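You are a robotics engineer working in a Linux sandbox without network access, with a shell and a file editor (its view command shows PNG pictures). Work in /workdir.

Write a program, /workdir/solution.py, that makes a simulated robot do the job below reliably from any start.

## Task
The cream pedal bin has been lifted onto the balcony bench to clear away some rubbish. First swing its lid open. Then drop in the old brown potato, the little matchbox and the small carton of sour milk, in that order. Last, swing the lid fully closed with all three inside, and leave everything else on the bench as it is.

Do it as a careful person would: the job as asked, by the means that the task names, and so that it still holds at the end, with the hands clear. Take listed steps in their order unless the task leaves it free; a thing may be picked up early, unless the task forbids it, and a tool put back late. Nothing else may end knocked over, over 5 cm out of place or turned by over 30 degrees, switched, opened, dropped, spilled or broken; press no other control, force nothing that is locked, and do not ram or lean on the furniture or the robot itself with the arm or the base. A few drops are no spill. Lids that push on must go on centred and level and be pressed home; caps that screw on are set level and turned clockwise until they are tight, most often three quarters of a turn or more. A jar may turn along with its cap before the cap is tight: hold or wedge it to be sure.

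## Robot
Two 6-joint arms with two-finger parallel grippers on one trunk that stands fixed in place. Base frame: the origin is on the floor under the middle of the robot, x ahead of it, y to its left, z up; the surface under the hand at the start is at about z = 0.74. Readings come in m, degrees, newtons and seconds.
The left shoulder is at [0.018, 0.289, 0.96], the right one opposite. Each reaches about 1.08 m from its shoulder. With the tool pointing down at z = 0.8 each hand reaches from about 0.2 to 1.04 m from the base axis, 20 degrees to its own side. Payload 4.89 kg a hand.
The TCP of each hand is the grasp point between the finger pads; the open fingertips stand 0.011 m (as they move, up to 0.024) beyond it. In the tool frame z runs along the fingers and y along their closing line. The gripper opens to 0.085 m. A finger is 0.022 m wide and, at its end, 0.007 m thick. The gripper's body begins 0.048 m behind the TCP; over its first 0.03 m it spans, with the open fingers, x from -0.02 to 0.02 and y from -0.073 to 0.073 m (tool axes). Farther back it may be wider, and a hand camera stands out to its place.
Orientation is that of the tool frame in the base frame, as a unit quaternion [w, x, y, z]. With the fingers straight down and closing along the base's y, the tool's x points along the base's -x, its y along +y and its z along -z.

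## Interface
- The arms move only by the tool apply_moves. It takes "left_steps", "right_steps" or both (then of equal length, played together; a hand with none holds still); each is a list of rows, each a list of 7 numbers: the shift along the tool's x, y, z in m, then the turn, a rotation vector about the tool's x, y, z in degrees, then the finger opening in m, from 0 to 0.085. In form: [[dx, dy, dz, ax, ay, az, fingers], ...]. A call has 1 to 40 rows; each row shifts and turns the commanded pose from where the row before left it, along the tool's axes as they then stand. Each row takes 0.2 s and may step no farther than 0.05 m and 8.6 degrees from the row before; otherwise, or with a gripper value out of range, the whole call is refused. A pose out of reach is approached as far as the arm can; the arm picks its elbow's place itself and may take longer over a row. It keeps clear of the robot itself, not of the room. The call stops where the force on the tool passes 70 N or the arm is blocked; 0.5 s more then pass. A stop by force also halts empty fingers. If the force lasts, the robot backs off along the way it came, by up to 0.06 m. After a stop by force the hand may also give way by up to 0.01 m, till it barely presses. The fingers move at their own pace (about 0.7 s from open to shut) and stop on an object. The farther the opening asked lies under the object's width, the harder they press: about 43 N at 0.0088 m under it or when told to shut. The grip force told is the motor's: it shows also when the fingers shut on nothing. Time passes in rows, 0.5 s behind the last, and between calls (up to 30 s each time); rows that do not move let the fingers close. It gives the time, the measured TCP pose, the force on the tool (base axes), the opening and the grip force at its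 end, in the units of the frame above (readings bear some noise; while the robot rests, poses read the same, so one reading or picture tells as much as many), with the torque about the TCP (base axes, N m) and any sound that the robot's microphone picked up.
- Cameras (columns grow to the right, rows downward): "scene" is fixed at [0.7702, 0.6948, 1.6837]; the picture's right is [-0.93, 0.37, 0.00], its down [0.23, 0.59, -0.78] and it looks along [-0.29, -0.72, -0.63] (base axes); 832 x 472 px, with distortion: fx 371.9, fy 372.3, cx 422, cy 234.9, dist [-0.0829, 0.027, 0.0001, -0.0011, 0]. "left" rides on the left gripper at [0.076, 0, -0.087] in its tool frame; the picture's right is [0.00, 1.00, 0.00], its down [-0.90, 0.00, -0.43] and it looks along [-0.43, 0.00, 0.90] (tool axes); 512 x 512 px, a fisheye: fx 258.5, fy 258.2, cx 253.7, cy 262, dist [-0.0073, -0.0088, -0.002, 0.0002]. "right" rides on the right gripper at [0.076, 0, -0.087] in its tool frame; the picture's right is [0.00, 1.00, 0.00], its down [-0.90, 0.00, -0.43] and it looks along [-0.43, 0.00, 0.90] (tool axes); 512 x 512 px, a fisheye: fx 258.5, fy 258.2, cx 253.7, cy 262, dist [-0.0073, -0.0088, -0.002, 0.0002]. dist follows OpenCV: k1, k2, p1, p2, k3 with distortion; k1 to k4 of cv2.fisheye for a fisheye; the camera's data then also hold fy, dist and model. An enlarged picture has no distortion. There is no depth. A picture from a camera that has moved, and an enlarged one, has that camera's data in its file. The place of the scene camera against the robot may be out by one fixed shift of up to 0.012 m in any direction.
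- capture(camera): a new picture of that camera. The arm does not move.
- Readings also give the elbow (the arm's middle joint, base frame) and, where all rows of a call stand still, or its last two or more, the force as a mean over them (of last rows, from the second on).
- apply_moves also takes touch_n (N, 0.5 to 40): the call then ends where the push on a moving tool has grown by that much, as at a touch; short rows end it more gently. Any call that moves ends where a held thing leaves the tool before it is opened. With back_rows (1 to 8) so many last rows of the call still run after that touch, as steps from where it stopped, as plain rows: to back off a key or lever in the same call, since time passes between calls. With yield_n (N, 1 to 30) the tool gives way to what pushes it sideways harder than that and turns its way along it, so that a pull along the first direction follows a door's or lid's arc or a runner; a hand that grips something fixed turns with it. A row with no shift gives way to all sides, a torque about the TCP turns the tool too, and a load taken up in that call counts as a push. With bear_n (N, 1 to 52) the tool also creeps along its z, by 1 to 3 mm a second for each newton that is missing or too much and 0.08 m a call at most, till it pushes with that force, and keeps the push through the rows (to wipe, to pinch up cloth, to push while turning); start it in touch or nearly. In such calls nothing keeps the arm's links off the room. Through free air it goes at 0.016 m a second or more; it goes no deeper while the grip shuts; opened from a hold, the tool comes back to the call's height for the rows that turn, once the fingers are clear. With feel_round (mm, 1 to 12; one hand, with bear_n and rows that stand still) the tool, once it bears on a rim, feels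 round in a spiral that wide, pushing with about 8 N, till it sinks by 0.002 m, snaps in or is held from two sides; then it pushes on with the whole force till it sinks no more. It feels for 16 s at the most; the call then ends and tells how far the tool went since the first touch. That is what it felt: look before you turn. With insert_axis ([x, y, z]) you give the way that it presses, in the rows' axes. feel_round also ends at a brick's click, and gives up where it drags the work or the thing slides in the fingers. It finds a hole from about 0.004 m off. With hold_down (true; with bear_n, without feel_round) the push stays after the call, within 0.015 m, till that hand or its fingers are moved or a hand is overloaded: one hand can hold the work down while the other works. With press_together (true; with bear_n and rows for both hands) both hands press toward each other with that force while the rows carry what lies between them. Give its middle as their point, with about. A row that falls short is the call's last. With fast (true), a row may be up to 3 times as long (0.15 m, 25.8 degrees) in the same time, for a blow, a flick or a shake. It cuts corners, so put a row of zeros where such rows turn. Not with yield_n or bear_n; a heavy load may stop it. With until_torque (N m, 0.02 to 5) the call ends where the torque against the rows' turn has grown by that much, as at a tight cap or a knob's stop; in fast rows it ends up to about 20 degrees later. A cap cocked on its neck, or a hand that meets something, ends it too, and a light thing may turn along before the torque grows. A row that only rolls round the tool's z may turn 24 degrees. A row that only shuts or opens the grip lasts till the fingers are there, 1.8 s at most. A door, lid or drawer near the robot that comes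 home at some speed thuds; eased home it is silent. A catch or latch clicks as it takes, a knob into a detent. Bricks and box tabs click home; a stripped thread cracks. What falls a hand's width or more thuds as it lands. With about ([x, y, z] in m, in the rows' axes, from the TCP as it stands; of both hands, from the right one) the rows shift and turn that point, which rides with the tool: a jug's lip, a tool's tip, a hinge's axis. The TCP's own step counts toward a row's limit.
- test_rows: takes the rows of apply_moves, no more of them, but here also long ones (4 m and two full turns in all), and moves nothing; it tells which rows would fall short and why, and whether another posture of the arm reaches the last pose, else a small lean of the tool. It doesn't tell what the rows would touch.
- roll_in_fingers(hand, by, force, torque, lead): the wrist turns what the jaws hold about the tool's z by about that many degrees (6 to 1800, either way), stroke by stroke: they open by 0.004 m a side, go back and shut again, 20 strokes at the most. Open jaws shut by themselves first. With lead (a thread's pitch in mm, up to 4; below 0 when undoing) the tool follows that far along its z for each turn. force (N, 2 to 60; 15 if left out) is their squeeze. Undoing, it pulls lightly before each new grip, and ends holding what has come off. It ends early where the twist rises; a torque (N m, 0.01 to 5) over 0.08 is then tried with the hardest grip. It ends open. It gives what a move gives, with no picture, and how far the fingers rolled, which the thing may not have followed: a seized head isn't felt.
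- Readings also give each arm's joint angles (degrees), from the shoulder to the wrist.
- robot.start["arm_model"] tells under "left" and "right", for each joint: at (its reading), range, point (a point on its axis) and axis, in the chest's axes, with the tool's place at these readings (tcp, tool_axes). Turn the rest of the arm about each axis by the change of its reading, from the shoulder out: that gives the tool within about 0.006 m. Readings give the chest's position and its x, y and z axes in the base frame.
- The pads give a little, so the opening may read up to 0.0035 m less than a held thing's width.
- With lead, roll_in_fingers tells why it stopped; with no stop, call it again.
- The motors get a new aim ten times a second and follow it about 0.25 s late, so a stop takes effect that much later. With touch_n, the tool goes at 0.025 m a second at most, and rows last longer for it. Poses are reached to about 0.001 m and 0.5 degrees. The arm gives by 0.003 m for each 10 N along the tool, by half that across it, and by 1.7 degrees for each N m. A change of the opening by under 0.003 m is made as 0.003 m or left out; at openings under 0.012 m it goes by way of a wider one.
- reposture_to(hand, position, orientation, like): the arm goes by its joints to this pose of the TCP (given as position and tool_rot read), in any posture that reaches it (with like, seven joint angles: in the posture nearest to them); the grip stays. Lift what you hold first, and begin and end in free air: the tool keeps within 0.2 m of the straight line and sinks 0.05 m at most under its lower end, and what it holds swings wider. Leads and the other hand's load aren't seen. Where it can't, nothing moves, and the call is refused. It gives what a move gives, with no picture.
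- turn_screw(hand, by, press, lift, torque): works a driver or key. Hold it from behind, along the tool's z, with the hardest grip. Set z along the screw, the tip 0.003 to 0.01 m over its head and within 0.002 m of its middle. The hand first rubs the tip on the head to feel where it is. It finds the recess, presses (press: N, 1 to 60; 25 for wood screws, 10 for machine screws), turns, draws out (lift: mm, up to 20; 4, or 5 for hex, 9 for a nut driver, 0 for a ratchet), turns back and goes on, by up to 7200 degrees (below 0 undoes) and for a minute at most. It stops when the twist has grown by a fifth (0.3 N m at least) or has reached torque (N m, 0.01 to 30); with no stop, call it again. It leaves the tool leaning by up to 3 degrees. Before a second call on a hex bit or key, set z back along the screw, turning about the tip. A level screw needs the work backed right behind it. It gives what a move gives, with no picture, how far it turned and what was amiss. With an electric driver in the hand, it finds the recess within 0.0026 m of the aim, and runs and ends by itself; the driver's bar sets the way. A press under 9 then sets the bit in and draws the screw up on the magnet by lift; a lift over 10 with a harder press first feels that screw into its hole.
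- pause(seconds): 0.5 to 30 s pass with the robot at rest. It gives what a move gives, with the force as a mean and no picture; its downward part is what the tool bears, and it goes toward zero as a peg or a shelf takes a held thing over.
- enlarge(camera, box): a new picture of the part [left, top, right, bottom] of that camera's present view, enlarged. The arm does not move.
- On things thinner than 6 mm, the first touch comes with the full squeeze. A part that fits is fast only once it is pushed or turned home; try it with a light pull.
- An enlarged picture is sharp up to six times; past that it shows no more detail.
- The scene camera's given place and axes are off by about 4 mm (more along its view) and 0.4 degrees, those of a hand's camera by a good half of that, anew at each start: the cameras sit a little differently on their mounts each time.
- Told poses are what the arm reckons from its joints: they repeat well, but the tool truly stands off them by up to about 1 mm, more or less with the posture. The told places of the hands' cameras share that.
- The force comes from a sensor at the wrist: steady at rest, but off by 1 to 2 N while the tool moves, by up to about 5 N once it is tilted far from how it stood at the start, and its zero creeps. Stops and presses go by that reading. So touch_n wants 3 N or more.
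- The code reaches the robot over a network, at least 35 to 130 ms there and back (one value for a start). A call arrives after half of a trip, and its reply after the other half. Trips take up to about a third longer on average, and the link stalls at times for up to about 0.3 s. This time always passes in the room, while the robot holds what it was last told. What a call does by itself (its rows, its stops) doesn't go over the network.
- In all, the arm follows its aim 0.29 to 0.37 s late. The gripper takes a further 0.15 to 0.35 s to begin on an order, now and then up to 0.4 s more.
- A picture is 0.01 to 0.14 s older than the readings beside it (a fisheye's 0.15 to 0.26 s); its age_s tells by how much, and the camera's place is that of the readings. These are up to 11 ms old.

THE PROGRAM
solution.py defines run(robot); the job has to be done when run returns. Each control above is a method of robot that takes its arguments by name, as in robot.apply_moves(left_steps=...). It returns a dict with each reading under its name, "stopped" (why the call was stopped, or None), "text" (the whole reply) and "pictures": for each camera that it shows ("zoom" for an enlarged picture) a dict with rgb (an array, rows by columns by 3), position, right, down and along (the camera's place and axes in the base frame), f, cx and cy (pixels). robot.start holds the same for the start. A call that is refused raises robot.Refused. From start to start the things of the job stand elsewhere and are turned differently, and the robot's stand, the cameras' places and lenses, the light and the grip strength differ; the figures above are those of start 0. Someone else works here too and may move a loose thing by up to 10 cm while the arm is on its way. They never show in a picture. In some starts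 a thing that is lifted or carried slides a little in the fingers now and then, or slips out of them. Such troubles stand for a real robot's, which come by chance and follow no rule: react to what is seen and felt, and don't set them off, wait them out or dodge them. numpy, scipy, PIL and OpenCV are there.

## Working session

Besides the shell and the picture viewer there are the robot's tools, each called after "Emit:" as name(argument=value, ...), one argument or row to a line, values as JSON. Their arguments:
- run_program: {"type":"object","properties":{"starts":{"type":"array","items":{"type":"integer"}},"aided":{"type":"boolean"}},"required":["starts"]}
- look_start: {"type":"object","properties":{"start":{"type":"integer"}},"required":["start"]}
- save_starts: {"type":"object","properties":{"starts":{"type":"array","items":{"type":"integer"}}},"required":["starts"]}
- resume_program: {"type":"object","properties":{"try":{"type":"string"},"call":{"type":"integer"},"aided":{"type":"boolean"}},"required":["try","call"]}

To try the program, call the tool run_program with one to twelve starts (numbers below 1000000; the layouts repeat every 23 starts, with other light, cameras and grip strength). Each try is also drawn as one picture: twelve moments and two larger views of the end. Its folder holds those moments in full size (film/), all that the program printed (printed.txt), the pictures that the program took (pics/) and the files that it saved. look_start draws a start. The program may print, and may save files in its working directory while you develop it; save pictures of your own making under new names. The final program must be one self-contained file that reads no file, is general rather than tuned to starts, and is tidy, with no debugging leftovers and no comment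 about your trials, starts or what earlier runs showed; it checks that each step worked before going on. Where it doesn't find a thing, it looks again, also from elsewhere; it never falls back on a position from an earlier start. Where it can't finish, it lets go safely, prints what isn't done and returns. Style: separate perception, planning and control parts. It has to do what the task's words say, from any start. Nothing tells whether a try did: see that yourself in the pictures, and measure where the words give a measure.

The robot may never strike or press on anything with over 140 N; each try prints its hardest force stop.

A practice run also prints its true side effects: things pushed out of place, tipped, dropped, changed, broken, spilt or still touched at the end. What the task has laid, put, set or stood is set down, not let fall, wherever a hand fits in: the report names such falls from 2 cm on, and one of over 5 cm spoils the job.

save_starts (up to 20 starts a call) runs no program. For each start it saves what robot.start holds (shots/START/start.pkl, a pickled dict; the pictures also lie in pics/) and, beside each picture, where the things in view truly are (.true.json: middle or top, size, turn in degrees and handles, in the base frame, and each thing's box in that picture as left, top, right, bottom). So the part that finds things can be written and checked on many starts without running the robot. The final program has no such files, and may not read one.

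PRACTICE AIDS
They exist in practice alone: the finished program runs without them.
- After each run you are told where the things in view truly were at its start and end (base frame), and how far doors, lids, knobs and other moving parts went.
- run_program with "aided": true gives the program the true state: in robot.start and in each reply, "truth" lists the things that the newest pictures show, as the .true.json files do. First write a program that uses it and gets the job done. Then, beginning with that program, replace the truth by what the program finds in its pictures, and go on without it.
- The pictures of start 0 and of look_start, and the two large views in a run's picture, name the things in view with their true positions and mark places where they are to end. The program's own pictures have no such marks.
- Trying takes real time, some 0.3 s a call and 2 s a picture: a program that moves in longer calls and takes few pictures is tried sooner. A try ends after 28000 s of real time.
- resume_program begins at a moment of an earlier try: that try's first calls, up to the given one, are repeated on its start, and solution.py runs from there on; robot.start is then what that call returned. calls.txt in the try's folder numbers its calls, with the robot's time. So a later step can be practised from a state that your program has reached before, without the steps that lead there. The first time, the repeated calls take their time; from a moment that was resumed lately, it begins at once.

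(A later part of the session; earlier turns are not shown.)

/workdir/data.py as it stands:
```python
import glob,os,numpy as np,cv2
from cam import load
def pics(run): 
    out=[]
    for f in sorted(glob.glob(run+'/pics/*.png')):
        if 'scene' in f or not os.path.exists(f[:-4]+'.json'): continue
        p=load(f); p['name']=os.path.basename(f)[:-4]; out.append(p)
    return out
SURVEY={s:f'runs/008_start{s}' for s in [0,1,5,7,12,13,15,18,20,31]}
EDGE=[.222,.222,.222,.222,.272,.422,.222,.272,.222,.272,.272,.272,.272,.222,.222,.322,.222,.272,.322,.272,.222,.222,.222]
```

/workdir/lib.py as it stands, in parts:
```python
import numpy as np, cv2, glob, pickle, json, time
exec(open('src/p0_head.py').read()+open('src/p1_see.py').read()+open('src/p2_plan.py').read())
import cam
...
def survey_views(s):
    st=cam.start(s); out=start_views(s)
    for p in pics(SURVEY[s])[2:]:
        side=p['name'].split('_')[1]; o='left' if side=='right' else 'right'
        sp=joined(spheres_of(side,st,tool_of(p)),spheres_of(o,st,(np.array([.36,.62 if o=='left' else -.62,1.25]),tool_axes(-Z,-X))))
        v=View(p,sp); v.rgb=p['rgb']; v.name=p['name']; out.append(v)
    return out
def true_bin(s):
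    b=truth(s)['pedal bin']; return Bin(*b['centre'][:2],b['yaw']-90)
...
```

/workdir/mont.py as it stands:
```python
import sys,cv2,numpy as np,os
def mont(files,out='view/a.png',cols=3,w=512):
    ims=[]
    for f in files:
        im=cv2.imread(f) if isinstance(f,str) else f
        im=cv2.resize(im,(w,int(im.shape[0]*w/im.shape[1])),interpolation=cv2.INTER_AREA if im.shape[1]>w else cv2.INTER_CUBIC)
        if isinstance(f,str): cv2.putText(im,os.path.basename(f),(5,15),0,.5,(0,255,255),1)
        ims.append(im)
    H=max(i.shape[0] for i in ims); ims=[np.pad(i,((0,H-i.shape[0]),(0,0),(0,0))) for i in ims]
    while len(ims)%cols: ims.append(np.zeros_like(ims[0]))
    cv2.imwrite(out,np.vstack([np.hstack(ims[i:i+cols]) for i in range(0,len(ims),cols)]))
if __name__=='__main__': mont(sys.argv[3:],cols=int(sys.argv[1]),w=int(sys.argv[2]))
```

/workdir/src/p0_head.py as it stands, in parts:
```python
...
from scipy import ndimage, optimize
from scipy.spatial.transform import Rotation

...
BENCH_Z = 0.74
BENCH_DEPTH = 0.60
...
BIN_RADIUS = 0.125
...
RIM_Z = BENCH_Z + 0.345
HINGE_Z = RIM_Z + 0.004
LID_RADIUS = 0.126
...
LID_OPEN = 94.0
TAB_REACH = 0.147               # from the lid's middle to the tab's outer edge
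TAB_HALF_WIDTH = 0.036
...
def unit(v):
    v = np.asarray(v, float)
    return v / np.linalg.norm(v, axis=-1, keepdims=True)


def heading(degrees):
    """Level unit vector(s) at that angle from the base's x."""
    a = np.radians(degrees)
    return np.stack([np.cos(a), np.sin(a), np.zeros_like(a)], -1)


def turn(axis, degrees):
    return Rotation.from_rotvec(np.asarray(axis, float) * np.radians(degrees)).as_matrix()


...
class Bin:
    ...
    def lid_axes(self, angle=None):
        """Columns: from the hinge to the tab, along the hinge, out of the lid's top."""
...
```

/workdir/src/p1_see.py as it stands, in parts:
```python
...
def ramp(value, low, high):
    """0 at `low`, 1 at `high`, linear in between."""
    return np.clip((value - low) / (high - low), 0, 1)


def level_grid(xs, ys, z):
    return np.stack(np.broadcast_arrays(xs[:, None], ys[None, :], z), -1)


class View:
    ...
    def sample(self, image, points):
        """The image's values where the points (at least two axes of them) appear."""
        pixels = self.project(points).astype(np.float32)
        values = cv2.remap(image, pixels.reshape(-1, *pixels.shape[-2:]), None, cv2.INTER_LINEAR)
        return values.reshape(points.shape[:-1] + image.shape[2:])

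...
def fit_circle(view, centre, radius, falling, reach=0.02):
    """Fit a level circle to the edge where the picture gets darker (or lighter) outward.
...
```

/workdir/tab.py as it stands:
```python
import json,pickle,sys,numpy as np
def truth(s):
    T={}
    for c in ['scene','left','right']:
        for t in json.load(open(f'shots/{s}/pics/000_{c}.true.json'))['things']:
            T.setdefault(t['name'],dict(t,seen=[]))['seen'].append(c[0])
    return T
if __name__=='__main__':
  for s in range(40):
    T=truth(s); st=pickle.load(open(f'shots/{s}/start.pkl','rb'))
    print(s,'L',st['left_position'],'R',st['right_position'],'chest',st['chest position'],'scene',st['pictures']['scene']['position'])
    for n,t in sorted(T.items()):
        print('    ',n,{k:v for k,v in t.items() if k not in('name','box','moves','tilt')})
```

```bash
cd /workdir && cat >> src/p1_see.py <<'EOF'


def find_tab(views, x, y):
    """Direction of the shut lid's tab, and by how much it stands out from the next best direction."""
    facings = np.arange(0.0, 360.0)
    front, side = heading(facings)[:, None], heading(facings + 90)[:, None]
    top = np.array([x, y, HINGE_Z + 0.005])
    outline = np.array([(TAB_REACH, v, 1, 0) for v in np.linspace(-0.028, 0.028, 12)]
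                       + [(u, s * TAB_HALF_WIDTH, 0, s) for s in (-1, 1) for u in np.linspace(0.127, 0.141, 4)])

    def colours(view, outward):
        spots = outline[:, :2] + outward * outline[:, 2:]
        points = top + front * spots[:, :1] + side * spots[:, 1:]
        return view.sample(view.colour, points) * (2, 2, 1), view.sample(view.usable, points)

    score, weight = np.zeros(len(facings)), np.full(len(facings), 0.2)
    for view in views:
        (inside, _), (outside, seen) = colours(view, -0.003), colours(view, 0.003)
        plate = np.median(inside, axis=1, keepdims=True)
        even = ramp(np.linalg.norm(inside - plate, axis=-1), 0.5, 0.1)
        grey = ramp(plate[..., 0] / 2, -0.10, -0.18) * ramp(plate[..., 0] / 2, -0.55, -0.45)
        contrast = np.tanh(np.linalg.norm(outside - inside, axis=-1) / 0.25)
        score += np.mean(even * grey * contrast * seen, axis=1)
        weight += seen.mean(1)
    score = ndimage.gaussian_filter1d(score / weight, 1.0, mode="wrap")
    best = np.argmax(score)
    apart = np.abs((facings - facings[best] + 180) % 360 - 180)
    return facings[best], score[best], score[apart > 25].max()
EOF
cat > t4.py <<'EOF'
from lib import *
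for s in SURVEY:
    V=survey_views(s); B=true_bin(s)
    v=min(V,key=lambda v:np.linalg.norm(v.eye-B.foot-.6*Z))
    c,r,sh=fit_circle(v,[B.x+.007,B.y-.008,1.094],.126,True)
    f,a,b=find_tab([v],*c[:2]); f2,a2,b2=find_tab(V,*c[:2])
    print(s,'facing %.0f err %.0f score %.2f next %.2f'%(B.facing,(f-B.facing+180)%360-180,a,b),' all: err %.0f score %.2f next %.2f'%((f2-B.facing+180)%360-180,a2,b2))
EOF
python3 t4.py
```

```text
0 facing 65 err 0 score 0.48 next 0.45  all: err 1 score 0.45 next 0.22
1 facing -118 err 146 score 0.19 next 0.15  all: err -2 score 0.49 next 0.29
5 facing -260 err -75 score 0.23 next 0.21  all: err -1 score 0.46 next 0.22
7 facing 11 err 0 score 0.60 next 0.20  all: err 0 score 0.41 next 0.20
12 facing -254 err 0 score 0.65 next 0.32  all: err 0 score 0.56 next 0.22
13 facing -12 err -1 score 0.68 next 0.44  all: err -2 score 0.53 next 0.28
15 facing -75 err 1 score 0.72 next 0.26  all: err 1 score 0.60 next 0.20
18 facing -167 err 177 score 0.40 next 0.24  all: err 1 score 0.54 next 0.29
20 facing -99 err 0 score 0.64 next 0.48  all: err 1 score 0.46 next 0.23
31 facing 81 err 0 score 0.32 next 0.25  all: err -1 score 0.44 next 0.23
```

```bash
cd /workdir && cat > t5.py <<'EOF'
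from lib import *
ims=[]
for s in SURVEY:
    V=survey_views(s); B=true_bin(s)
    v=min(V,key=lambda v:np.linalg.norm(v.eye-B.foot-.6*Z))
    c,r,sh=fit_circle(v,[B.x+.007,B.y-.008,1.094],.126,True)
    for f in (B.facing,):
        u=np.arange(.165,.11,-.00025)[:,None,None]; w=np.arange(-.06,.06,.00025)[None,:,None]
        g=c+u*heading(f)+w*heading(f+90)
        im=v.sample(v.rgb,g)[...,::-1].copy()
        for uu,ww in [(.147,k) for k in np.linspace(-.028,.028,6)]+[(k,q*.036) for k in (.127,.141) for q in(-1,1)]:
            cv2.circle(im,(int((ww+.06)/.00025),int((.165-uu)/.00025)),2,(0,0,255),-1)
        col=v.sample(v.colour,g)[100:130,150:330].mean((0,1))
        cv2.putText(im,'%d r%.1f %s'%(s,r*1e3,np.round(col,2)),(5,210),0,.6,(255,0,0),1)
        ims.append(im)
mont(ims,cols=3,w=480)
EOF
python3 t5.py
```

```text
(no output)
```

View /workdir/view/a.png

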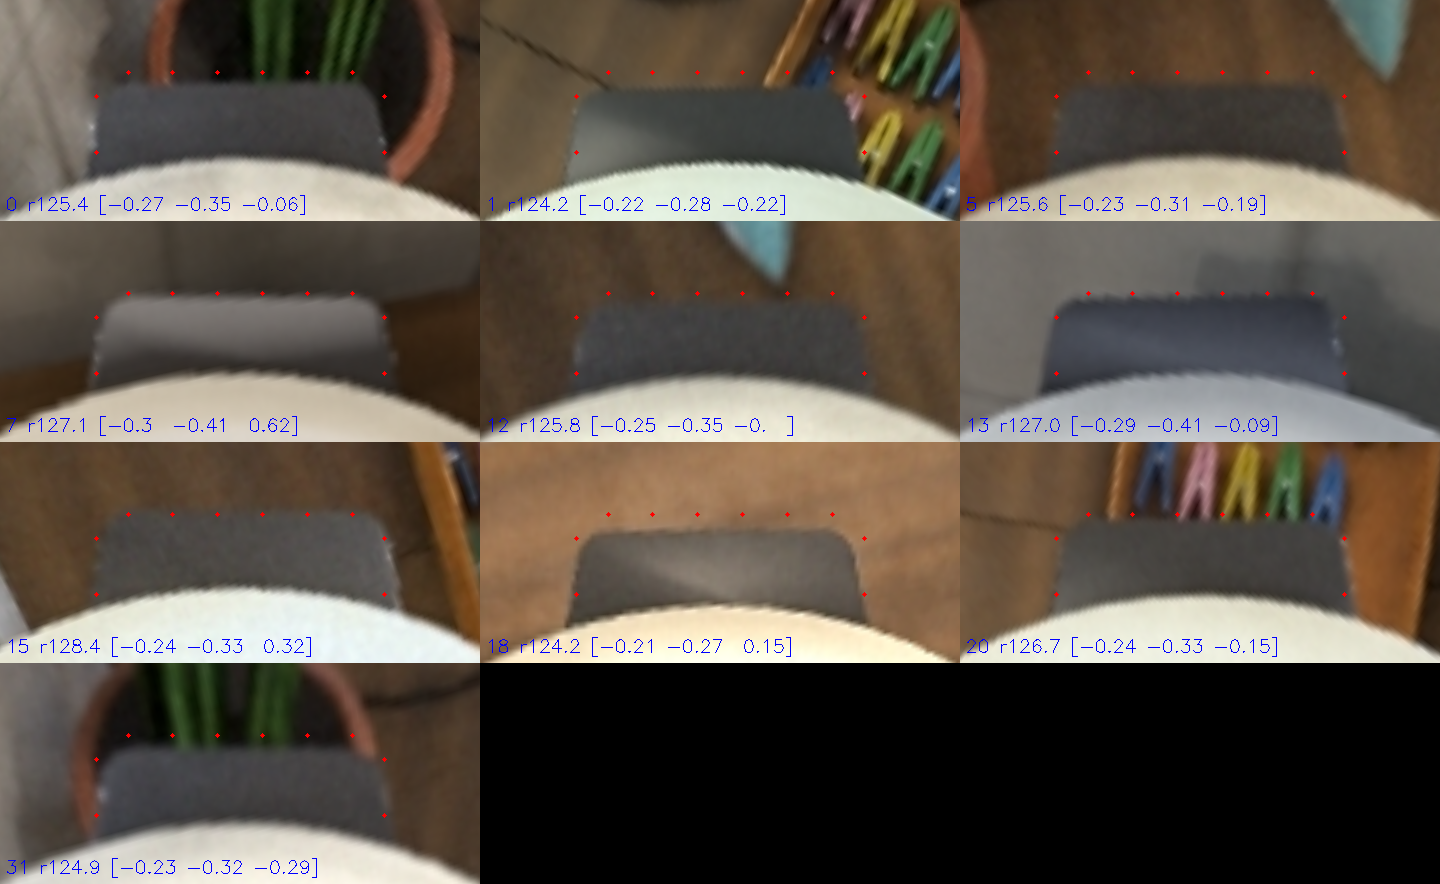

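```bash
cd /workdir && python3 - <<'EOF'
import re
s=open('src/p1_see.py').read()
s=s.replace("[(u, s * TAB_HALF_WIDTH, 0, s) for s in (-1, 1) for u in np.linspace(0.127, 0.141, 4)]","[(u, s * (TAB_HALF_WIDTH - 0.17 * (u - 0.13)), 0, s) for s in (-1, 1) for u in np.linspace(0.127, 0.139, 4)]").replace("np.linspace(-0.028, 0.028, 12)","np.linspace(-0.026, 0.026, 12)")
open('src/p1_see.py','w').write(s)
s=open('src/p0_head.py').read().replace("TAB_REACH = 0.147","TAB_REACH = 0.145"); open('src/p0_head.py','w').write(s)
EOF
cat > t4.py <<'EOF'
from lib import *
for s in SURVEY:
    V=survey_views(s); B=true_bin(s)
    v=min(V,key=lambda v:np.linalg.norm(v.eye-B.foot-.6*Z))
    c,r,sh=fit_circle(v,[B.x+.007,B.y-.008,1.094],.126,True)
    C=np.array([B.x,B.y,1.094]); v.eye=C+(v.eye-c)*.126/r
    f,a,b=find_tab([v],B.x,B.y); f2,a2,b2=find_tab(V+[v]*5,B.x,B.y)
    print(s,'facing %.0f err %.0f score %.2f next %.2f'%(B.facing,(f-B.facing+180)%360-180,a,b),' all: err %.0f score %.2f next %.2f'%((f2-B.facing+180)%360-180,a2,b2))
EOF
python3 t4.py
cat > t6.py <<'EOF'
from lib import *
ims=[]
for s in SURVEY:
    V=survey_views(s); T=truth(s)
    for n in ('potato','matches box','milk box'):
        if n not in T: ims+= [np.zeros((200,200,3),np.uint8)]*3; continue
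        c=np.array(T[n]['centre'])
        g=level_grid(c[0]+np.arange(-.07,.07,.0007),c[1]+np.arange(-.07,.07,.0007),c[2])
        vs=[v for v in V if v.sample(v.usable,g).mean()>.9]
        vs=sorted(vs,key=lambda v:np.linalg.norm((v.eye-c)[:2]))[:3]
        for v in vs: ims.append(v.sample(v.rgb,g)[...,::-1].copy())
mont(ims,cols=9,w=150)
EOF
python3 t6.py
```

```text
0 facing 65 err 0 score 0.75 next 0.34  all: err 0 score 0.65 next 0.27
1 facing -118 err -1 score 0.64 next 0.29  all: err -1 score 0.65 next 0.26
5 facing -260 err 0 score 0.76 next 0.25  all: err -1 score 0.72 next 0.21
7 facing 11 err 0 score 0.60 next 0.19  all: err 0 score 0.56 next 0.21
12 facing -254 err 0 score 0.78 next 0.32  all: err 0 score 0.74 next 0.30
13 facing -12 err -1 score 0.69 next 0.42  all: err -1 score 0.60 next 0.37
15 facing -75 err 1 score 0.74 next 0.29  all: err 0 score 0.74 next 0.23
18 facing -167 err -1 score 0.72 next 0.48  all: err -1 score 0.77 next 0.40
20 facing -99 err 0 score 0.74 next 0.50  all: err 0 score 0.69 next 0.37
31 facing 81 err 0 score 0.76 next 0.37  all: err 0 score 0.68 next 0.29
```

View /workdir/view/a.png

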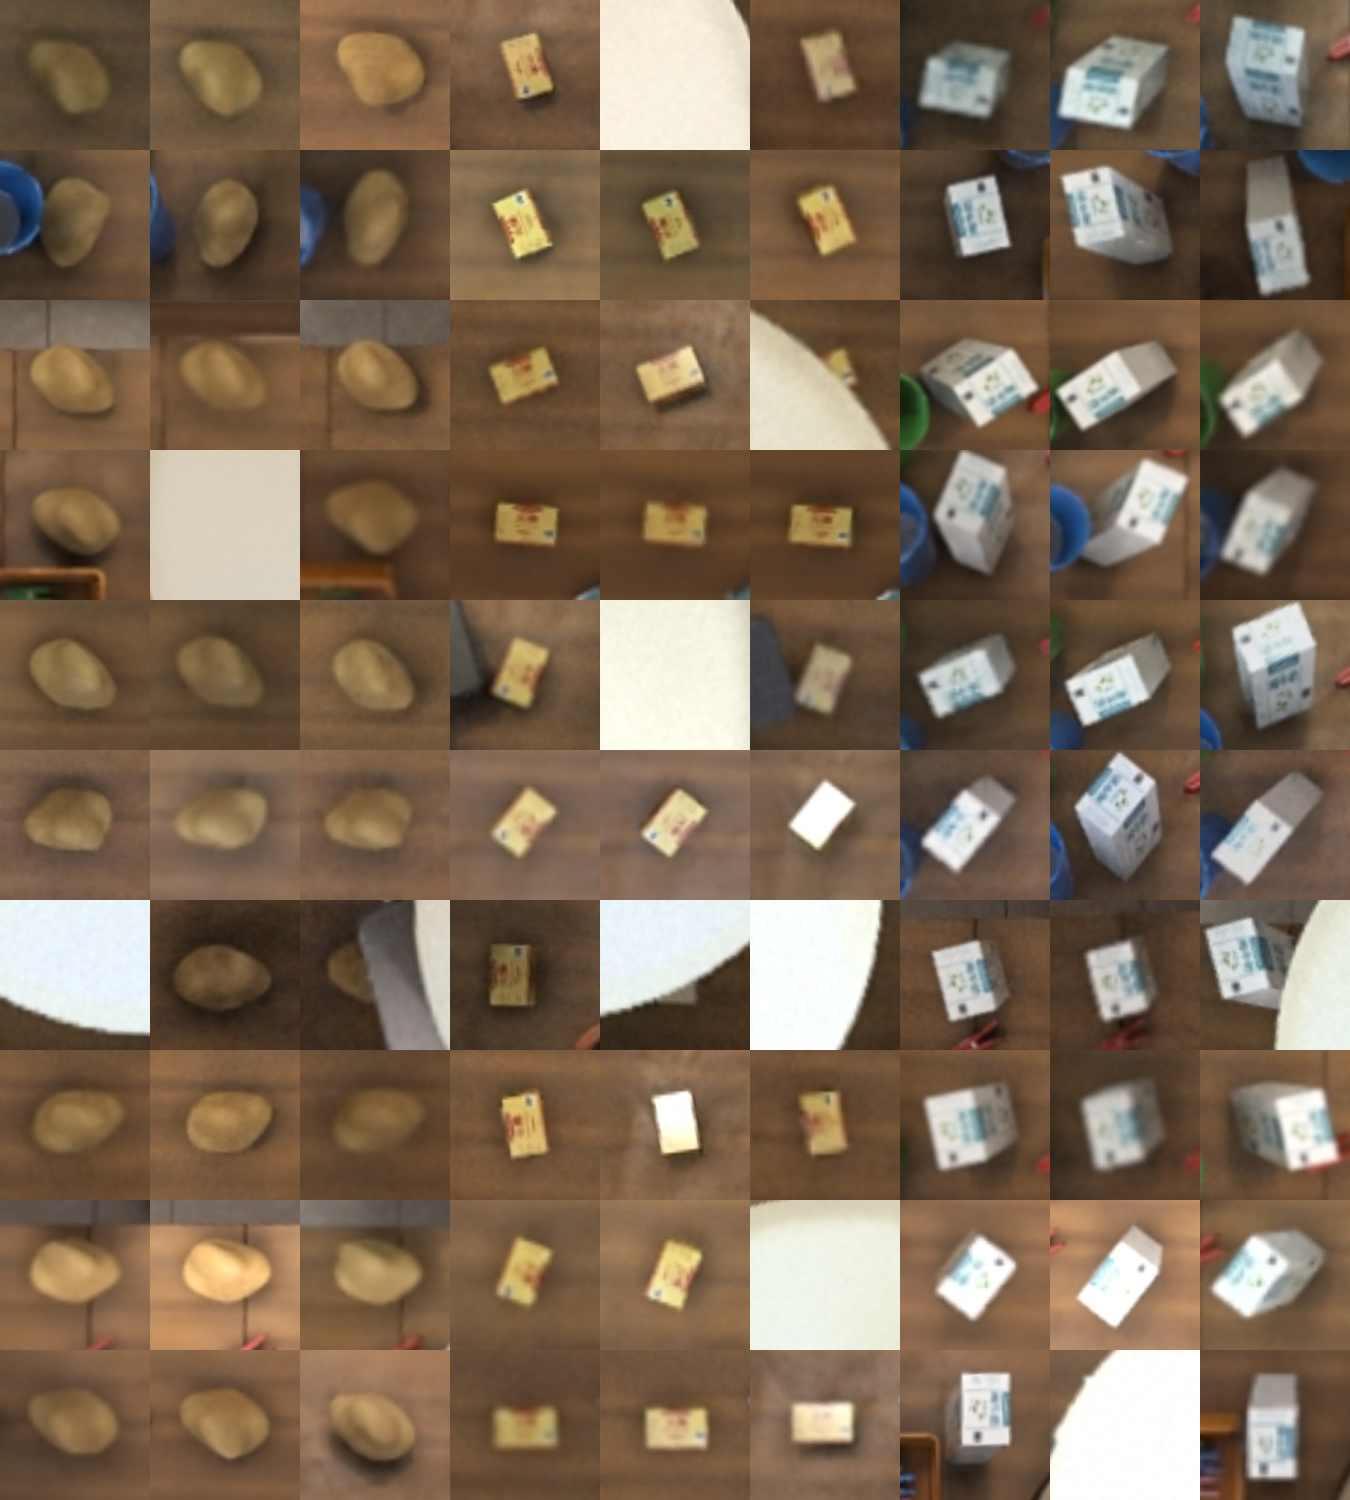

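```bash
cd /workdir && cat >> src/p0_head.py <<'EOF'

@dataclass(frozen=True)
class Kind:
    """One piece of rubbish: its shape and how it may be gripped."""
    name: str
    rests: tuple                # length, width and height in each way that it can lie; the usual one first
    rounded: bool
    squeeze: float              # how far under its width the jaws are told to shut


POTATO = Kind("potato", ((0.083, 0.058, 0.053),), True, 0.012)
MATCHBOX = Kind("matchbox", ((0.055, 0.036, 0.016), (0.055, 0.016, 0.036), (0.036, 0.016, 0.055)), False, 0.004)
CARTON = Kind("milk carton", ((0.06, 0.04, 0.11), (0.11, 0.06, 0.04), (0.11, 0.04, 0.06)), False, 0.004)
RUBBISH = (POTATO, MATCHBOX, CARTON)


@dataclass
class Item:
    """A piece of rubbish as it lies; `yaw` is the direction of its length."""
    kind: Kind
    centre: np.ndarray
    yaw: float
    size: tuple
    match: float = 0.0

    @property
    def outline(self):
        """Points whose convex hull is the item."""
        points = np.array(list(itertools.product((-1, 1), repeat=3)), float)
        if self.kind.rounded:
            points = unit([p for p in itertools.product((-1, -0.4, 0, 0.4, 1), repeat=3) if 1 in np.abs(p)])
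        return self.centre + (points * self.size / 2) @ turn(Z, self.yaw).T

EOF
cat >> src/p1_see.py <<'EOF'


def tint_of(kind, view):
    """1 where the picture has the colour of that piece of rubbish."""
    redder, yellower, lighter = np.moveaxis(view.colour, -1, 0)
    wood = view.wood * view.usable
    lighter = lighter - cv2.blur(lighter * wood, (61, 61)) / (cv2.blur(wood, (61, 61)) + 0.02)
    yellow = ramp(yellower - 1.3 * redder, 0.06, 0.13)
    if kind is POTATO:
        return (yellow * ramp(np.abs(redder + 0.07), 0.17, 0.12) * ramp(yellower, 0.34, 0.26) * ramp(yellower, -0.1, -0.04)
                * ramp(lighter, 1.1, 0.9))
    if kind is MATCHBOX:
        return ramp(lighter, 0.15, 0.45) * ramp(redder, -0.45, -0.35)
    return ramp(redder + yellower, -0.16, -0.28) * ramp(yellower, -0.65, -0.55) * ramp(yellower, 0.0, -0.05) * ramp(lighter, -0.3, 0.0)


def in_sight(view, pedal_bin, points):
    """1 where the camera sees the points past the robot, the bin and its lid."""
    ray = points - view.eye
    offset = (pedal_bin.foot - view.eye)[:2]
    below_top = (RIM_Z + (0.0 if pedal_bin.lid else 0.02) - view.eye[2]) / np.minimum(ray[..., 2], -1e-6)
    nearest = np.clip(ray[..., :2] @ offset / (np.sum(ray[..., :2] ** 2, -1) + 1e-9), np.clip(below_top, 0, 1), 1)
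    clear = np.linalg.norm(nearest[..., None] * ray[..., :2] - offset, axis=-1) > BIN_RADIUS + 0.004
    out, _, up = pedal_bin.lid_axes().T
    middle = pedal_bin.hinge + LID_RADIUS * out + 0.01 * up - view.eye
    crossing = np.clip(middle @ up / (ray @ up + 1e-9), 0, 1)
    clear &= np.linalg.norm(crossing[..., None] * ray - middle, axis=-1) > LID_RADIUS + 0.01
    return view.sample(view.usable, points) * clear


def silhouette(item, eye, step, half):
    """The item as seen from `eye`, drawn on the level plane through its middle."""
    ray = item.outline - eye
    flat = (eye + ray * (item.centre[2] - eye[2]) / ray[:, 2:] - item.centre)[:, 1::-1]
    corners = cv2.convexHull(np.round((flat / step + half) * 64).astype(np.int32))
    fine = cv2.fillConvexPoly(np.zeros((4 * (2 * half + 1),) * 2, np.uint8), corners + 24, 255, shift=4)
    return cv2.resize(fine, (2 * half + 1,) * 2, interpolation=cv2.INTER_AREA).astype(np.float32) / 255


def match_item(guess, yaws, tinted_views, pedal_bin, step, reach):
    """Move and turn the guess to where its silhouettes are filled with its colour and not ringed by it."""
    half, shifts = int((0.75 * np.linalg.norm(guess.size) + 0.01) / step), int(reach / step)
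    offsets = np.arange(-half - shifts, half + shifts + 1) * step
    grid = level_grid(guess.centre[0] + offsets, guess.centre[1] + offsets, guess.centre[2])
    rim = cv2.getStructuringElement(cv2.MORPH_ELLIPSE, (2 * round(0.008 / step) + 1,) * 2)
    nearness = [np.linalg.norm(view.eye - guess.centre) ** -2 for view, _ in tinted_views]
    score, weight = np.zeros((len(yaws), 2 * shifts + 1, 2 * shifts + 1)), 1e-6
    for near, (view, tint) in zip(nearness, tinted_views):
        seen = in_sight(view, pedal_bin, grid)
        tint = view.sample(tint, grid)
        filled, ringed = tint * seen + 0.3 * (1 - seen), tint * seen + 0.3 * (1 - seen)
        shape = silhouette(guess, view.eye, step, half)
        counts = near * ramp(cv2.matchTemplate(seen, shape / shape.sum(), cv2.TM_CCORR), 0.6, 0.9)
        if counts.max() == 0:
            continue
        weight = weight + counts
        for k, yaw in enumerate(yaws):
            shape = silhouette(replace(guess, yaw=yaw), view.eye, step, half)
            ring = cv2.dilate(shape, rim) - shape
            score[k] += counts * cv2.matchTemplate(filled, shape / shape.sum() - ring / ring.sum(), cv2.TM_CCORR)
    score /= np.maximum(weight, 0.3 * max(nearness))
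    k, i, j = np.unravel_index(np.argmax(score), score.shape)
    return replace(guess, centre=grid[half + i, half + j], yaw=yaws[k], match=score[k, i, j])


def likely_places(kind, tinted_views, pedal_bin, edge, count=5):
    """x, y of the spots on the bench that look most like a lone patch of the item's colour."""
    step = 0.005
    xs, ys = edge + np.arange(-0.08, BENCH_DEPTH + 0.08, step), np.arange(-1.0, 0.8, step)
    grid = level_grid(xs, ys, BENCH_Z + kind.rests[0][2] / 2)
    width = np.mean(kind.rests[0]) / step
    score, weight = 0.0, 0.5
    for view, tint in tinted_views:
        seen = in_sight(view, pedal_bin, grid)
        tint = view.sample(tint, grid) * seen + 0.3 * (1 - seen)
        score = score + seen * (cv2.GaussianBlur(tint, (0, 0), 0.25 * width) - cv2.GaussianBlur(tint, (0, 0), 0.9 * width))
        weight = weight + seen
    score = score / weight * (np.abs(xs - edge - BENCH_DEPTH / 2) < BENCH_DEPTH / 2)[:, None]
    peaks = np.argwhere((score == ndimage.maximum_filter(score, 9)) & (score > 0.05))
    return [grid[i, j, :2] for i, j in sorted(peaks, key=lambda p: -score[tuple(p)])[:count]]


def find_item(kind, views, pedal_bin, edge):
    """The best match for that piece of rubbish on the bench, or None."""
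    tinted_views = [(view, tint_of(kind, view)) for view in views]
    found = []
    for place in likely_places(kind, tinted_views, pedal_bin, edge):
        for size in kind.rests:
            guess = Item(kind, np.r_[place, BENCH_Z + size[2] / 2], 0.0, size)
            found.append(match_item(guess, np.arange(0, 180, 15), tinted_views, pedal_bin, 0.003, 0.025))
    found.sort(key=lambda item: -item.match)
    return [match_item(b, b.yaw + np.arange(-12, 13, 3), tinted_views, pedal_bin, 0.001, 0.005) for b in found[:1]]+found[1:]
EOF
cat > t7.py <<'EOF'
from lib import *
import sys
N={'potato':POTATO,'matches box':MATCHBOX,'milk box':CARTON}
for s in SURVEY:
    V=survey_views(s); T=truth(s); B=true_bin(s); e=EDGE[s%23]
    for n,k in N.items():
        t=time.time(); F=find_item(k,V,B,e); t=time.time()-t
        if n not in T: print(s,n,'no truth',F[0].centre,F[0].match); continue
        c=np.array(T[n]['centre']); b=F[0]
        oth=[f for f in F if np.linalg.norm((f.centre-c)[:2])>.04]; rest=[f.match for f in F if np.linalg.norm((f.centre-c)[:2])<.04 and f.size!=k.rests[0]]
        print(s,n[:6],'err',np.round(1e3*(b.centre-c)),'yaw %.0f'%((b.yaw-T[n]['yaw']+90)%180-90),'m %.2f'%b.match,'rest %.2f'%max(rest+[0]),'other',('%.2f'%oth[0].match,np.round(oth[0].centre-[e,0,0],2)) if oth else None,'%.1fs'%t)
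EOF
python3 t7.py
```

```text
0 potato err [ 0. -5.  0.] yaw -23 m 0.60 rest 0.00 other ('0.35', array([0.31, 0.3 , 0.77])) 2.3s
0 matche err [-6.  2.  0.] yaw -2 m 0.68 rest 0.50 other ('0.37', array([ 0.19, -0.27,  0.75])) 3.1s
0 milk b err [-1. -1.  0.] yaw -5 m 0.58 rest 0.42 other ('0.41', array([0.2 , 0.46, 0.76])) 4.6s
1 potato err [-8.  3.  0.] yaw -16 m 0.65 rest 0.00 other ('0.46', array([0.18, 0.15, 0.77])) 1.7s
1 matche err [-3. -1.  0.] yaw 1 m 0.64 rest 0.59 other ('0.39', array([ 0.39, -0.28,  0.75])) 1.7s
1 milk b err [-3. -1.  0.] yaw 2 m 0.60 rest 0.43 other ('0.39', array([ 0.13, -0.59,  0.77])) 2.6s
5 potato err [ 3. -2.  0.] yaw -13 m 0.70 rest 0.00 other ('0.44', array([0.17, 0.26, 0.77])) 3.0s
5 matche err [ 1. -2.  0.] yaw 0 m 0.72 rest 0.61 other ('0.39', array([ 0.09, -0.29,  0.77])) 1.7s
5 milk b err [ 2. -2.  0.] yaw 3 m 0.64 rest 0.46 other ('0.42', array([ 0.12, -0.55,  0.76])) 2.7s
7 potato err [-11.  -1.   0.] yaw -17 m 0.71 rest 0.00 other ('0.45', array([0.13, 0.34, 0.77])) 1.8s
7 matche err [-3. -1.  0.] yaw 2 m 0.69 rest 0.55 other ('0.40', array([ 0.39, -0.23,  0.75])) 1.5s
7 milk b err [-6.  1.  0.] yaw 11 m 0.57 rest 0.42 other ('0.40', array([0.21, 0.45, 0.76])) 2.9s
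12 potato err [-2. -3.  0.] yaw -12 m 0.65 rest 0.00 other ('0.31', array([0.32, 0.32, 0.77])) 1.9s
12 matche err [ 3. -4.  0.] yaw 1 m 0.68 rest 0.59 other ('0.41', array([ 0.16, -0.24,  0.75])) 1.7s
12 milk b err [-2. -2.  0.] yaw -2 m 0.58 rest 0.45 other ('0.41', array([0.2 , 0.5 , 0.77])) 3.0s
13 potato err [-5. -4.  0.] yaw -17 m 0.71 rest 0.00 other ('0.33', array([0.18, 0.29, 0.77])) 2.3s
13 matche err [-5. -3.  0.] yaw -1 m 0.67 rest 0.61 other ('0.34', array([ 0.19, -0.28,  0.75])) 2.1s
13 milk b err [-4. -1.  0.] yaw 6 m 0.62 rest 0.42 other ('0.41', array([0.21, 0.45, 0.76])) 3.2s
15 potato err [-1. -5.  0.] yaw -23 m 0.56 rest 0.00 other ('0.39', array([0.4 , 0.22, 0.77])) 1.8s
15 matche err [ 1. -8. 10.] yaw 2 m 0.59 rest 0.59 other ('0.37', array([ 0.03, -0.21,  0.77])) 1.7s
15 milk b err [ 1. -2.  0.] yaw 4 m 0.60 rest 0.41 other ('0.38', array([ 0.11, -0.54,  0.76])) 2.4s
18 potato err [-4.  2.  0.] yaw -20 m 0.72 rest 0.00 other ('0.44', array([0.2 , 0.3 , 0.77])) 2.9s
18 matche err [-1.  2.  0.] yaw 0 m 0.66 rest 0.58 other ('0.36', array([ 0.4 , -0.23,  0.75])) 1.8s
18 milk b err [-2.  4.  0.] yaw 11 m 0.59 rest 0.42 other ('0.40', array([0.2 , 0.46, 0.76])) 3.7s
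20 potato err [-4.  2.  0.] yaw -20 m 0.65 rest 0.00 other ('0.46', array([0.21, 0.06, 0.77])) 2.6s
20 matche err [-3.  1.  0.] yaw 0 m 0.65 rest 0.61 other ('0.48', array([ 0.04, -0.27,  0.75])) 1.8s
20 milk b err [-3.  0.  0.] yaw -1 m 0.64 rest 0.44 other ('0.41', array([0.2 , 0.41, 0.76])) 3.4s
31 potato err [-1. -1.  0.] yaw -16 m 0.66 rest 0.00 other ('0.42', array([0.23, 0.27, 0.77])) 2.3s
31 matche err [1. 1. 0.] yaw -1 m 0.67 rest 0.58 other ('0.41', array([ 0.3 , -0.13,  0.77])) 2.3s
31 milk b err [-4.  2.  0.] yaw 9 m 0.63 rest 0.43 other ('0.41', array([0.21, 0.41, 0.76])) 3.2s
```

```bash
cd /workdir && cat > t8.py <<'EOF'
from lib import *
ims=[]
for s,k in ((15,3),(13,2),(20,8),(7,2)):
    v=survey_views(s)[k]
    ims.append(v.rgb[:340,:,::-1].copy())
    ims.append((np.stack([tint_of(q,v) for q in (CARTON,MATCHBOX,POTATO)],-1)*255*v.usable[...,None]).astype(np.uint8)[:340])
mont(ims,cols=2,w=600)
EOF
python3 t8.py
```

```text
(no output)
```

View /workdir/view/a.png

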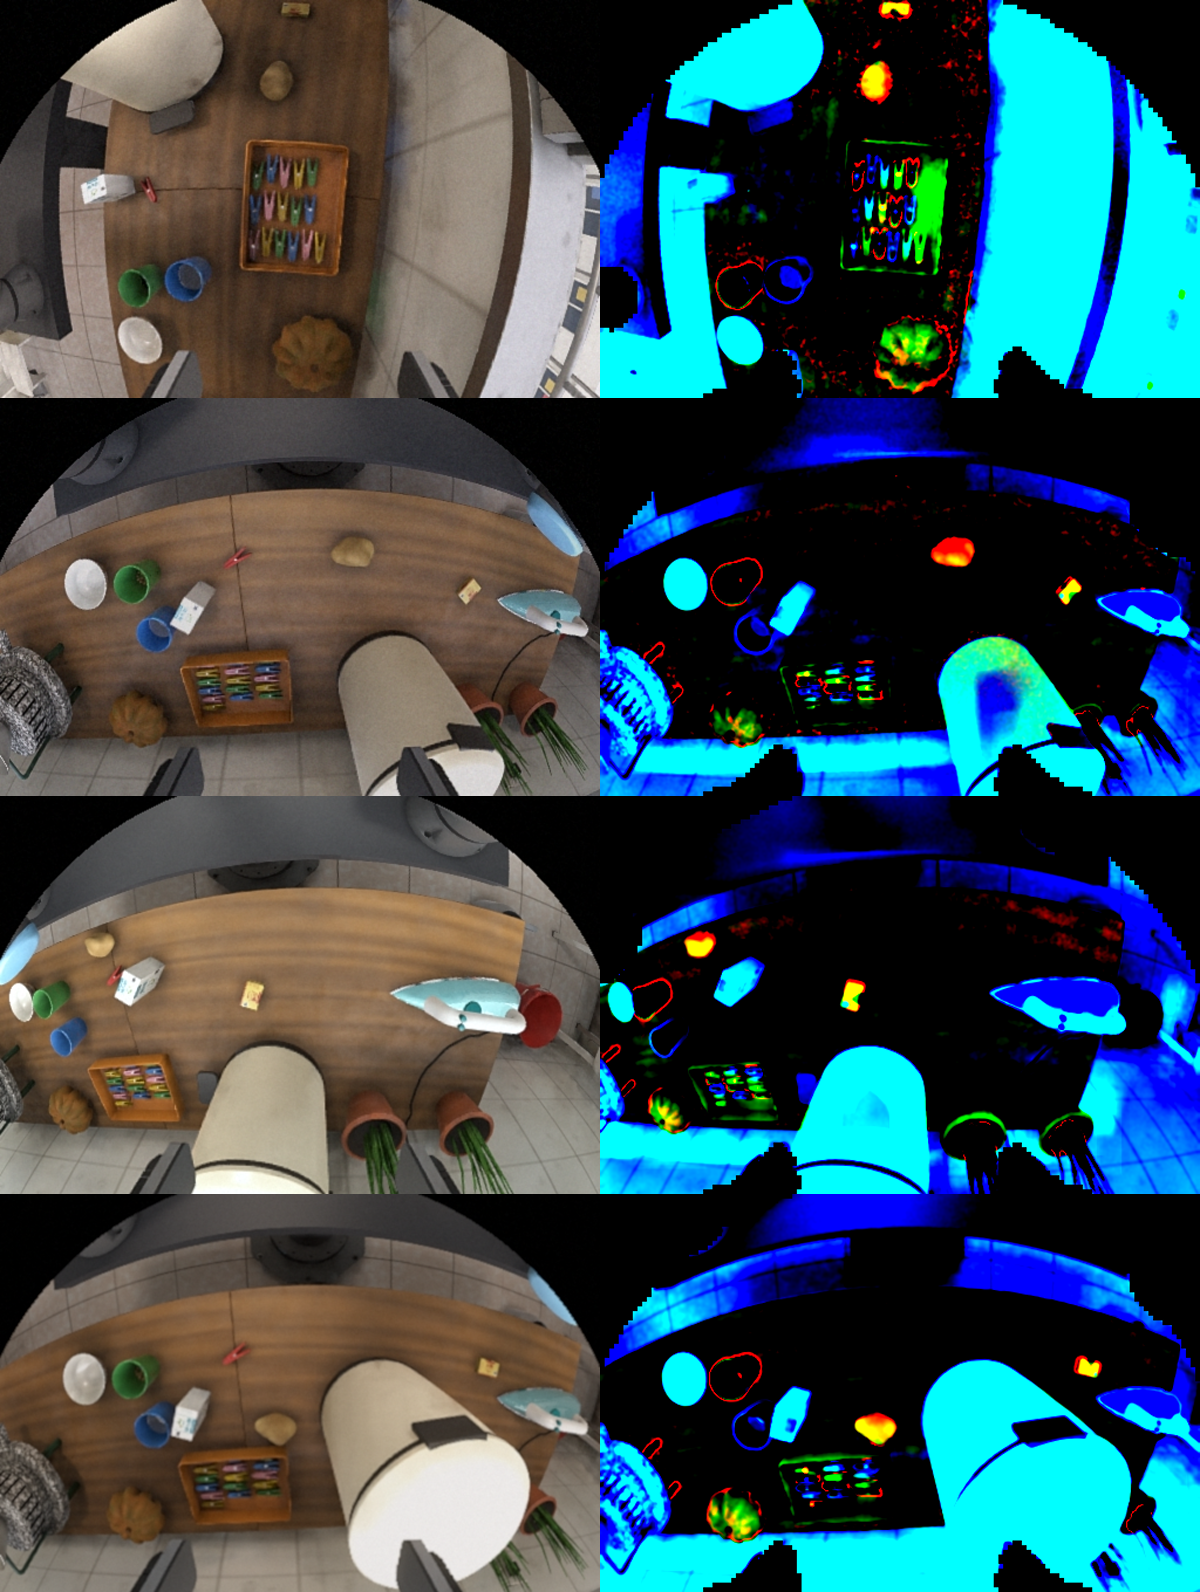

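```bash
cd /workdir && python3 - <<'EOF'
s=open('src/p1_see.py').read()
a=s.index('def tint_of'); b=s.index('def in_sight')
s=s[:a]+'''def tint_of(kind, view):
    """1 where the picture has the colour of that piece of rubbish."""
    redder, yellower, lighter = np.moveaxis(view.colour, -1, 0)
    wood = view.wood * view.usable
    lighter = lighter - cv2.blur(lighter * wood, (61, 61)) / (cv2.blur(wood, (61, 61)) + 0.02)
    if kind is POTATO:
        tan = ramp(np.abs(redder + 0.07), 0.17, 0.12) * ramp(np.abs(yellower - 0.11), 0.22, 0.15)
        return tan * ramp(yellower - 1.3 * redder, 0.06, 0.13) * ramp(lighter, 1.1, 0.9)
    if kind is MATCHBOX:
        yellow_or_glaring = np.maximum(ramp(yellower, -0.27, -0.19), ramp(view.grey, 225, 245))
        return yellow_or_glaring * ramp(lighter, 0.15, 0.45)
    white = ramp(redder + yellower, -0.18, -0.32) * ramp(np.abs(yellower + 0.31), 0.33, 0.25)
    return white * ramp(lighter, -0.3, 0.0)


'''+s[b:]
a=s.index('def match_item'); b=s.index('def likely_places')
s=s[:a]+'''def match_item(guess, yaws, tinted_views, pedal_bin, step, reach):
    """Move and turn the guess to where its silhouettes are filled with its colour and not ringed by it."""
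    half, shifts = int((0.75 * np.linalg.norm(guess.size) + 0.015) / step), int(reach / step)
    offsets = np.arange(-half - shifts, half + shifts + 1) * step
    grid = level_grid(guess.centre[0] + offsets, guess.centre[1] + offsets, guess.centre[2])
    score, weight = np.zeros((len(yaws), 2 * shifts + 1, 2 * shifts + 1)), 1e-6
    ranges = [np.linalg.norm(view.eye - guess.centre) for view, _ in tinted_views]
    for distance, (view, tint) in zip(ranges, tinted_views):
        seen = in_sight(view, pedal_bin, grid)
        shape = (beyond_silhouette(guess, view.eye, step, half) < 0).astype(np.float32)
        counts = (min(ranges) / distance) ** 2 * ramp(cv2.matchTemplate(seen, shape / shape.sum(), cv2.TM_CCORR), 0.6, 0.9)
        if counts.max() < 0.1:
            continue
        weight = weight + counts
        tinted = view.sample(tint, grid) * seen + 0.3 * (1 - seen)
        blur = 0.006 * distance
        for k, yaw in enumerate(yaws):
            beyond = beyond_silhouette(replace(guess, yaw=yaw), view.eye, step, half)
            inside, ring = ramp(beyond, 0.001, -0.001), ramp(np.abs(beyond - blur - 0.005), 0.005, 0.003)
            score[k] += counts * cv2.matchTemplate(tinted, inside / inside.sum() - ring / ring.sum(), cv2.TM_CCORR)
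    score /= np.maximum(weight, 0.3)
    k, i, j = np.unravel_index(np.argmax(score), score.shape)
    return replace(guess, centre=grid[half + i, half + j], yaw=yaws[k], match=score[k, i, j])


'''+s[b:]
a=s.index('def silhouette'); b=s.index('def match_item')
s=s[:a]+'''def beyond_silhouette(item, eye, step, half):
    """How far each spot of the level plane through the item's middle lies outside it, as seen from `eye`."""
    ray = item.outline - eye
    flat = (eye + ray * (item.centre[2] - eye[2]) / ray[:, 2:] - item.centre)[:, :2]
    normals = heading(np.arange(0, 360, 22.5) + item.yaw)[:, :2]
    offsets = np.arange(-half, half + 1, dtype=np.float32) * step
    sides = np.c_[normals, -(flat @ normals.T).max(0)] if item.kind.rounded else ConvexHull(flat).equations
    a, b, c = sides.T.astype(np.float32)[..., None, None]
    return ((a * offsets[:, None] + c) + b * offsets).max(0)


'''+s[b:]
open('src/p1_see.py','w').write(s)
s=open('src/p0_head.py').read().replace("from scipy.spatial.transform","from scipy.spatial import ConvexHull\nfrom scipy.spatial.transform"); open('src/p0_head.py','w').write(s)
EOF
python3 t7.py
```

```text
Traceback (most recent call last):
  File "/workdir/t7.py", line 7, in <module>
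    t=time.time(); F=find_item(k,V,B,e); t=time.time()-t
                     ~~~~~~~~~^^^^^^^^^
  File "<string>", line 401, in find_item
  File "<string>", line 371, in match_item
cv2.error: OpenCV(4.12.0) /io/opencv/modules/imgproc/src/templmatch.cpp:1168: error: (-215:Assertion failed) (depth == CV_8U || depth == CV_32F) && type == _templ.type() && _img.dims() <= 2 in function 'matchTemplate'
```

```bash
cd /workdir && python3 - <<'EOF'
s=open('src/p1_see.py').read()
s=s.replace("ramp(np.abs(beyond - blur - 0.005), 0.005, 0.003)","ramp(np.abs(beyond - blur - 0.005), 0.005, 0.003)").replace("blur = 0.006 * distance","blur = 0.006 * float(distance)")
open('src/p1_see.py','w').write(s)
EOF
python3 t7.py
```

```text
0 potato err [-1. -2.  0.] yaw -20 m 0.72 rest 0.00 other ('0.40', array([0.3 , 0.3 , 0.77])) 2.2s
0 matche err [-4.  2.  0.] yaw 1 m 0.76 rest 0.67 other ('0.40', array([ 0.44, -0.17,  0.77])) 2.4s
0 milk b err [ 0. -3.  0.] yaw -2 m 0.87 rest 0.50 other ('0.51', array([ 0.11, -0.52,  0.77])) 5.3s
1 potato err [-8.  2.  0.] yaw -10 m 0.78 rest 0.00 other ('0.51', array([0.18, 0.15, 0.77])) 2.4s
1 matche err [-4. -1. 10.] yaw -2 m 0.73 rest 0.73 other ('0.49', array([ 0.23, -0.34,  0.76])) 1.9s
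1 milk b err [-4. -1.  0.] yaw 2 m 0.93 rest 0.52 other ('0.52', array([ 0.11, -0.59,  0.76])) 2.6s
5 potato err [ 3. -3.  0.] yaw -10 m 0.82 rest 0.00 other ('0.50', array([0.17, 0.26, 0.77])) 2.5s
5 matche err [ 0. -2. 10.] yaw 0 m 0.79 rest 0.79 other ('0.46', array([ 0.02, -0.14,  0.77])) 2.1s
5 milk b err [ 3. -2.  0.] yaw 3 m 0.94 rest 0.56 other ('0.56', array([ 0.12, -0.55,  0.77])) 3.1s
7 potato err [-10.  -1.   0.] yaw -20 m 0.81 rest 0.00 other ('0.51', array([0.13, 0.34, 0.77])) 3.0s
7 matche err [-3. -1.  0.] yaw -1 m 0.74 rest 0.72 other ('0.54', array([ 0.28, -0.13,  0.76])) 3.1s
7 milk b err [-5. -1.  0.] yaw 2 m 0.86 rest 0.49 other ('0.52', array([ 0.11, -0.54,  0.77])) 5.8s
12 potato err [-2. -4.  0.] yaw -9 m 0.79 rest 0.00 other ('0.34', array([0.32, 0.31, 0.77])) 3.0s
12 matche err [ 1. -3. 10.] yaw 4 m 0.80 rest 0.80 other ('0.44', array([ 0.43, -0.12,  0.77])) 2.4s
12 milk b err [ 1. -3.  0.] yaw 1 m 0.90 rest 0.53 other ('0.52', array([ 0.11, -0.5 ,  0.76])) 2.8s
13 potato err [-6. -2.  0.] yaw -11 m 0.86 rest 0.00 other ('0.38', array([0.19, 0.29, 0.77])) 1.7s
13 matche err [-5. -4. 10.] yaw -1 m 0.76 rest 0.76 other ('0.38', array([ 0.43, -0.17,  0.77])) 1.9s
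13 milk b err [-4. -2.  0.] yaw 3 m 0.88 rest 0.50 other ('0.54', array([ 0.11, -0.55,  0.77])) 3.0s
15 potato err [ 0. -6.  0.] yaw -14 m 0.70 rest 0.00 other ('0.47', array([0.4 , 0.22, 0.77])) 3.0s
15 matche err [ 1. -8. 10.] yaw -1 m 0.64 rest 0.64 other ('0.43', array([ 0.41, -0.24,  0.77])) 3.6s
15 milk b err [ 1. -2.  0.] yaw 4 m 0.85 rest 0.45 other ('0.52', array([ 0.11, -0.54,  0.76])) 3.2s
18 potato err [-3.  2.  0.] yaw -14 m 0.86 rest 0.00 other ('0.49', array([0.2 , 0.3 , 0.77])) 2.3s
18 matche err [-2.  1. 10.] yaw -6 m 0.73 rest 0.73 other ('0.42', array([ 0.39, -0.3 ,  0.77])) 2.8s
18 milk b err [-3.  2.  0.] yaw 2 m 0.90 rest 0.48 other ('0.51', array([ 0.11, -0.54,  0.77])) 4.4s
20 potato err [-3.  0.  0.] yaw -14 m 0.87 rest 0.00 other ('0.52', array([0.21, 0.06, 0.77])) 2.7s
20 matche err [-4.  0. 10.] yaw 3 m 0.75 rest 0.75 other ('0.62', array([ 0.04, -0.27,  0.75])) 2.5s
20 milk b err [-3.  0.  0.] yaw -1 m 0.96 rest 0.52 other ('0.52', array([ 0.11, -0.59,  0.76])) 3.4s
31 potato err [0. 2. 0.] yaw -13 m 0.83 rest 0.00 other ('0.46', array([0.23, 0.27, 0.77])) 2.0s
31 matche err [-1.  0. 10.] yaw -1 m 0.79 rest 0.79 other ('0.43', array([ 0.43, -0.22,  0.77])) 1.8s
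31 milk b err [-1.  0.  0.] yaw 3 m 0.88 rest 0.53 other ('0.52', array([ 0.11, -0.59,  0.76])) 3.2s
```

```bash
cd /workdir && cat >> src/p1_see.py <<'EOF'


class Clutter:
    """Whatever stands on the bench, as the space that no picture has shown to be empty."""

    STEP = 0.01
    LOW_LAYERS = 15             # above these, plain wall behind a spot also shows it to be empty

    def __init__(self, edge):
        self.edge = edge
        self.corner = np.array([edge - 0.095, -1.095, BENCH_Z + 0.005])
        self.cells = self.corner + self.STEP * np.stack(np.mgrid[:74, :200, :42], -1).astype(np.float32)
        self.empty = np.zeros(self.cells.shape[:3], bool)

    def carve(self, view, pedal_bin):
        rays = self.cells - view.eye
        behind = view.eye + rays * (BENCH_Z - view.eye[2]) / np.minimum(rays[..., 2:], -1e-3)
        on_bench = behind[..., 0] < self.edge + BENCH_DEPTH
        contrast = cv2.morphologyEx(view.colour[..., 2], cv2.MORPH_GRADIENT, np.ones((5, 5)))
        wall = (view.pale > 0.3) & (contrast < 0.25)
        wood = cv2.medianBlur(view.wood.astype(np.float32), 3) > 0.5

        def shows(mask, margin, layers):
            mask = cv2.erode((mask * view.usable).astype(np.float32), np.ones((2 * margin + 1,) * 2))
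            return view.sample(mask, self.cells[:, :, layers]) > 0.9

        low, high = slice(self.LOW_LAYERS), slice(self.LOW_LAYERS, None)
        self.empty[..., low] |= shows(wood, 1, low) & on_bench[..., low]
        self.empty[..., high] |= shows(wood | wall, 3, high) & (in_sight(view, pedal_bin, behind[:, :, high]) > 0.5)

    def heights(self, pedal_bin):
        x, y, _ = np.moveaxis(self.cells[:, :, 0], -1, 0)
        standing = ~self.empty[..., 0] & (np.abs(x - self.edge - BENCH_DEPTH / 2) < BENCH_DEPTH / 2 - 0.015)
        standing &= np.hypot(x - pedal_bin.x, y - pedal_bin.y) > BIN_RADIUS + 0.015
        layer = standing = ndimage.binary_opening(standing, np.ones((2, 2)))
        room = ndimage.binary_dilation(standing, np.ones((3, 3)), iterations=4)
        heights = layer * 1
        for k in range(1, self.empty.shape[2]):
            layer = ndimage.binary_dilation(layer, np.ones((3, 3))) & room & ~self.empty[..., k]
            layer &= np.hypot(x - pedal_bin.x, y - pedal_bin.y) > BIN_RADIUS + 0.015
            heights[layer] = k + 1
        return heights
EOF
cat > t9.py <<'EOF'
from lib import *
ims=[]
for s in (0,5,13,15,20,31):
    V=survey_views(s); B=true_bin(s); e=EDGE[s%23]; C=Clutter(e); t=time.time()
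    for v in V: C.carve(v,B)
    H=C.heights(B); print(time.time()-t)
    im=cv2.applyColorMap((H*6).astype(np.uint8),cv2.COLORMAP_TURBO); im[H==0]=255
    im=cv2.resize(im,None,fx=4,fy=4,interpolation=cv2.INTER_NEAREST)
    cv2.circle(im,(int((B.y+1.1)*400),int((B.x-e+.1)*400)),50,(0,0,0)); cv2.putText(im,str(s),(400,20),0,.6,(0,0,0))
    ims.append(im)
mont(ims,cols=2,w=800)
EOF
python3 t9.py
```

```text
3.083625316619873
2.571488618850708
3.379227876663208
3.460636854171753
2.7215685844421387
3.5274760723114014
```

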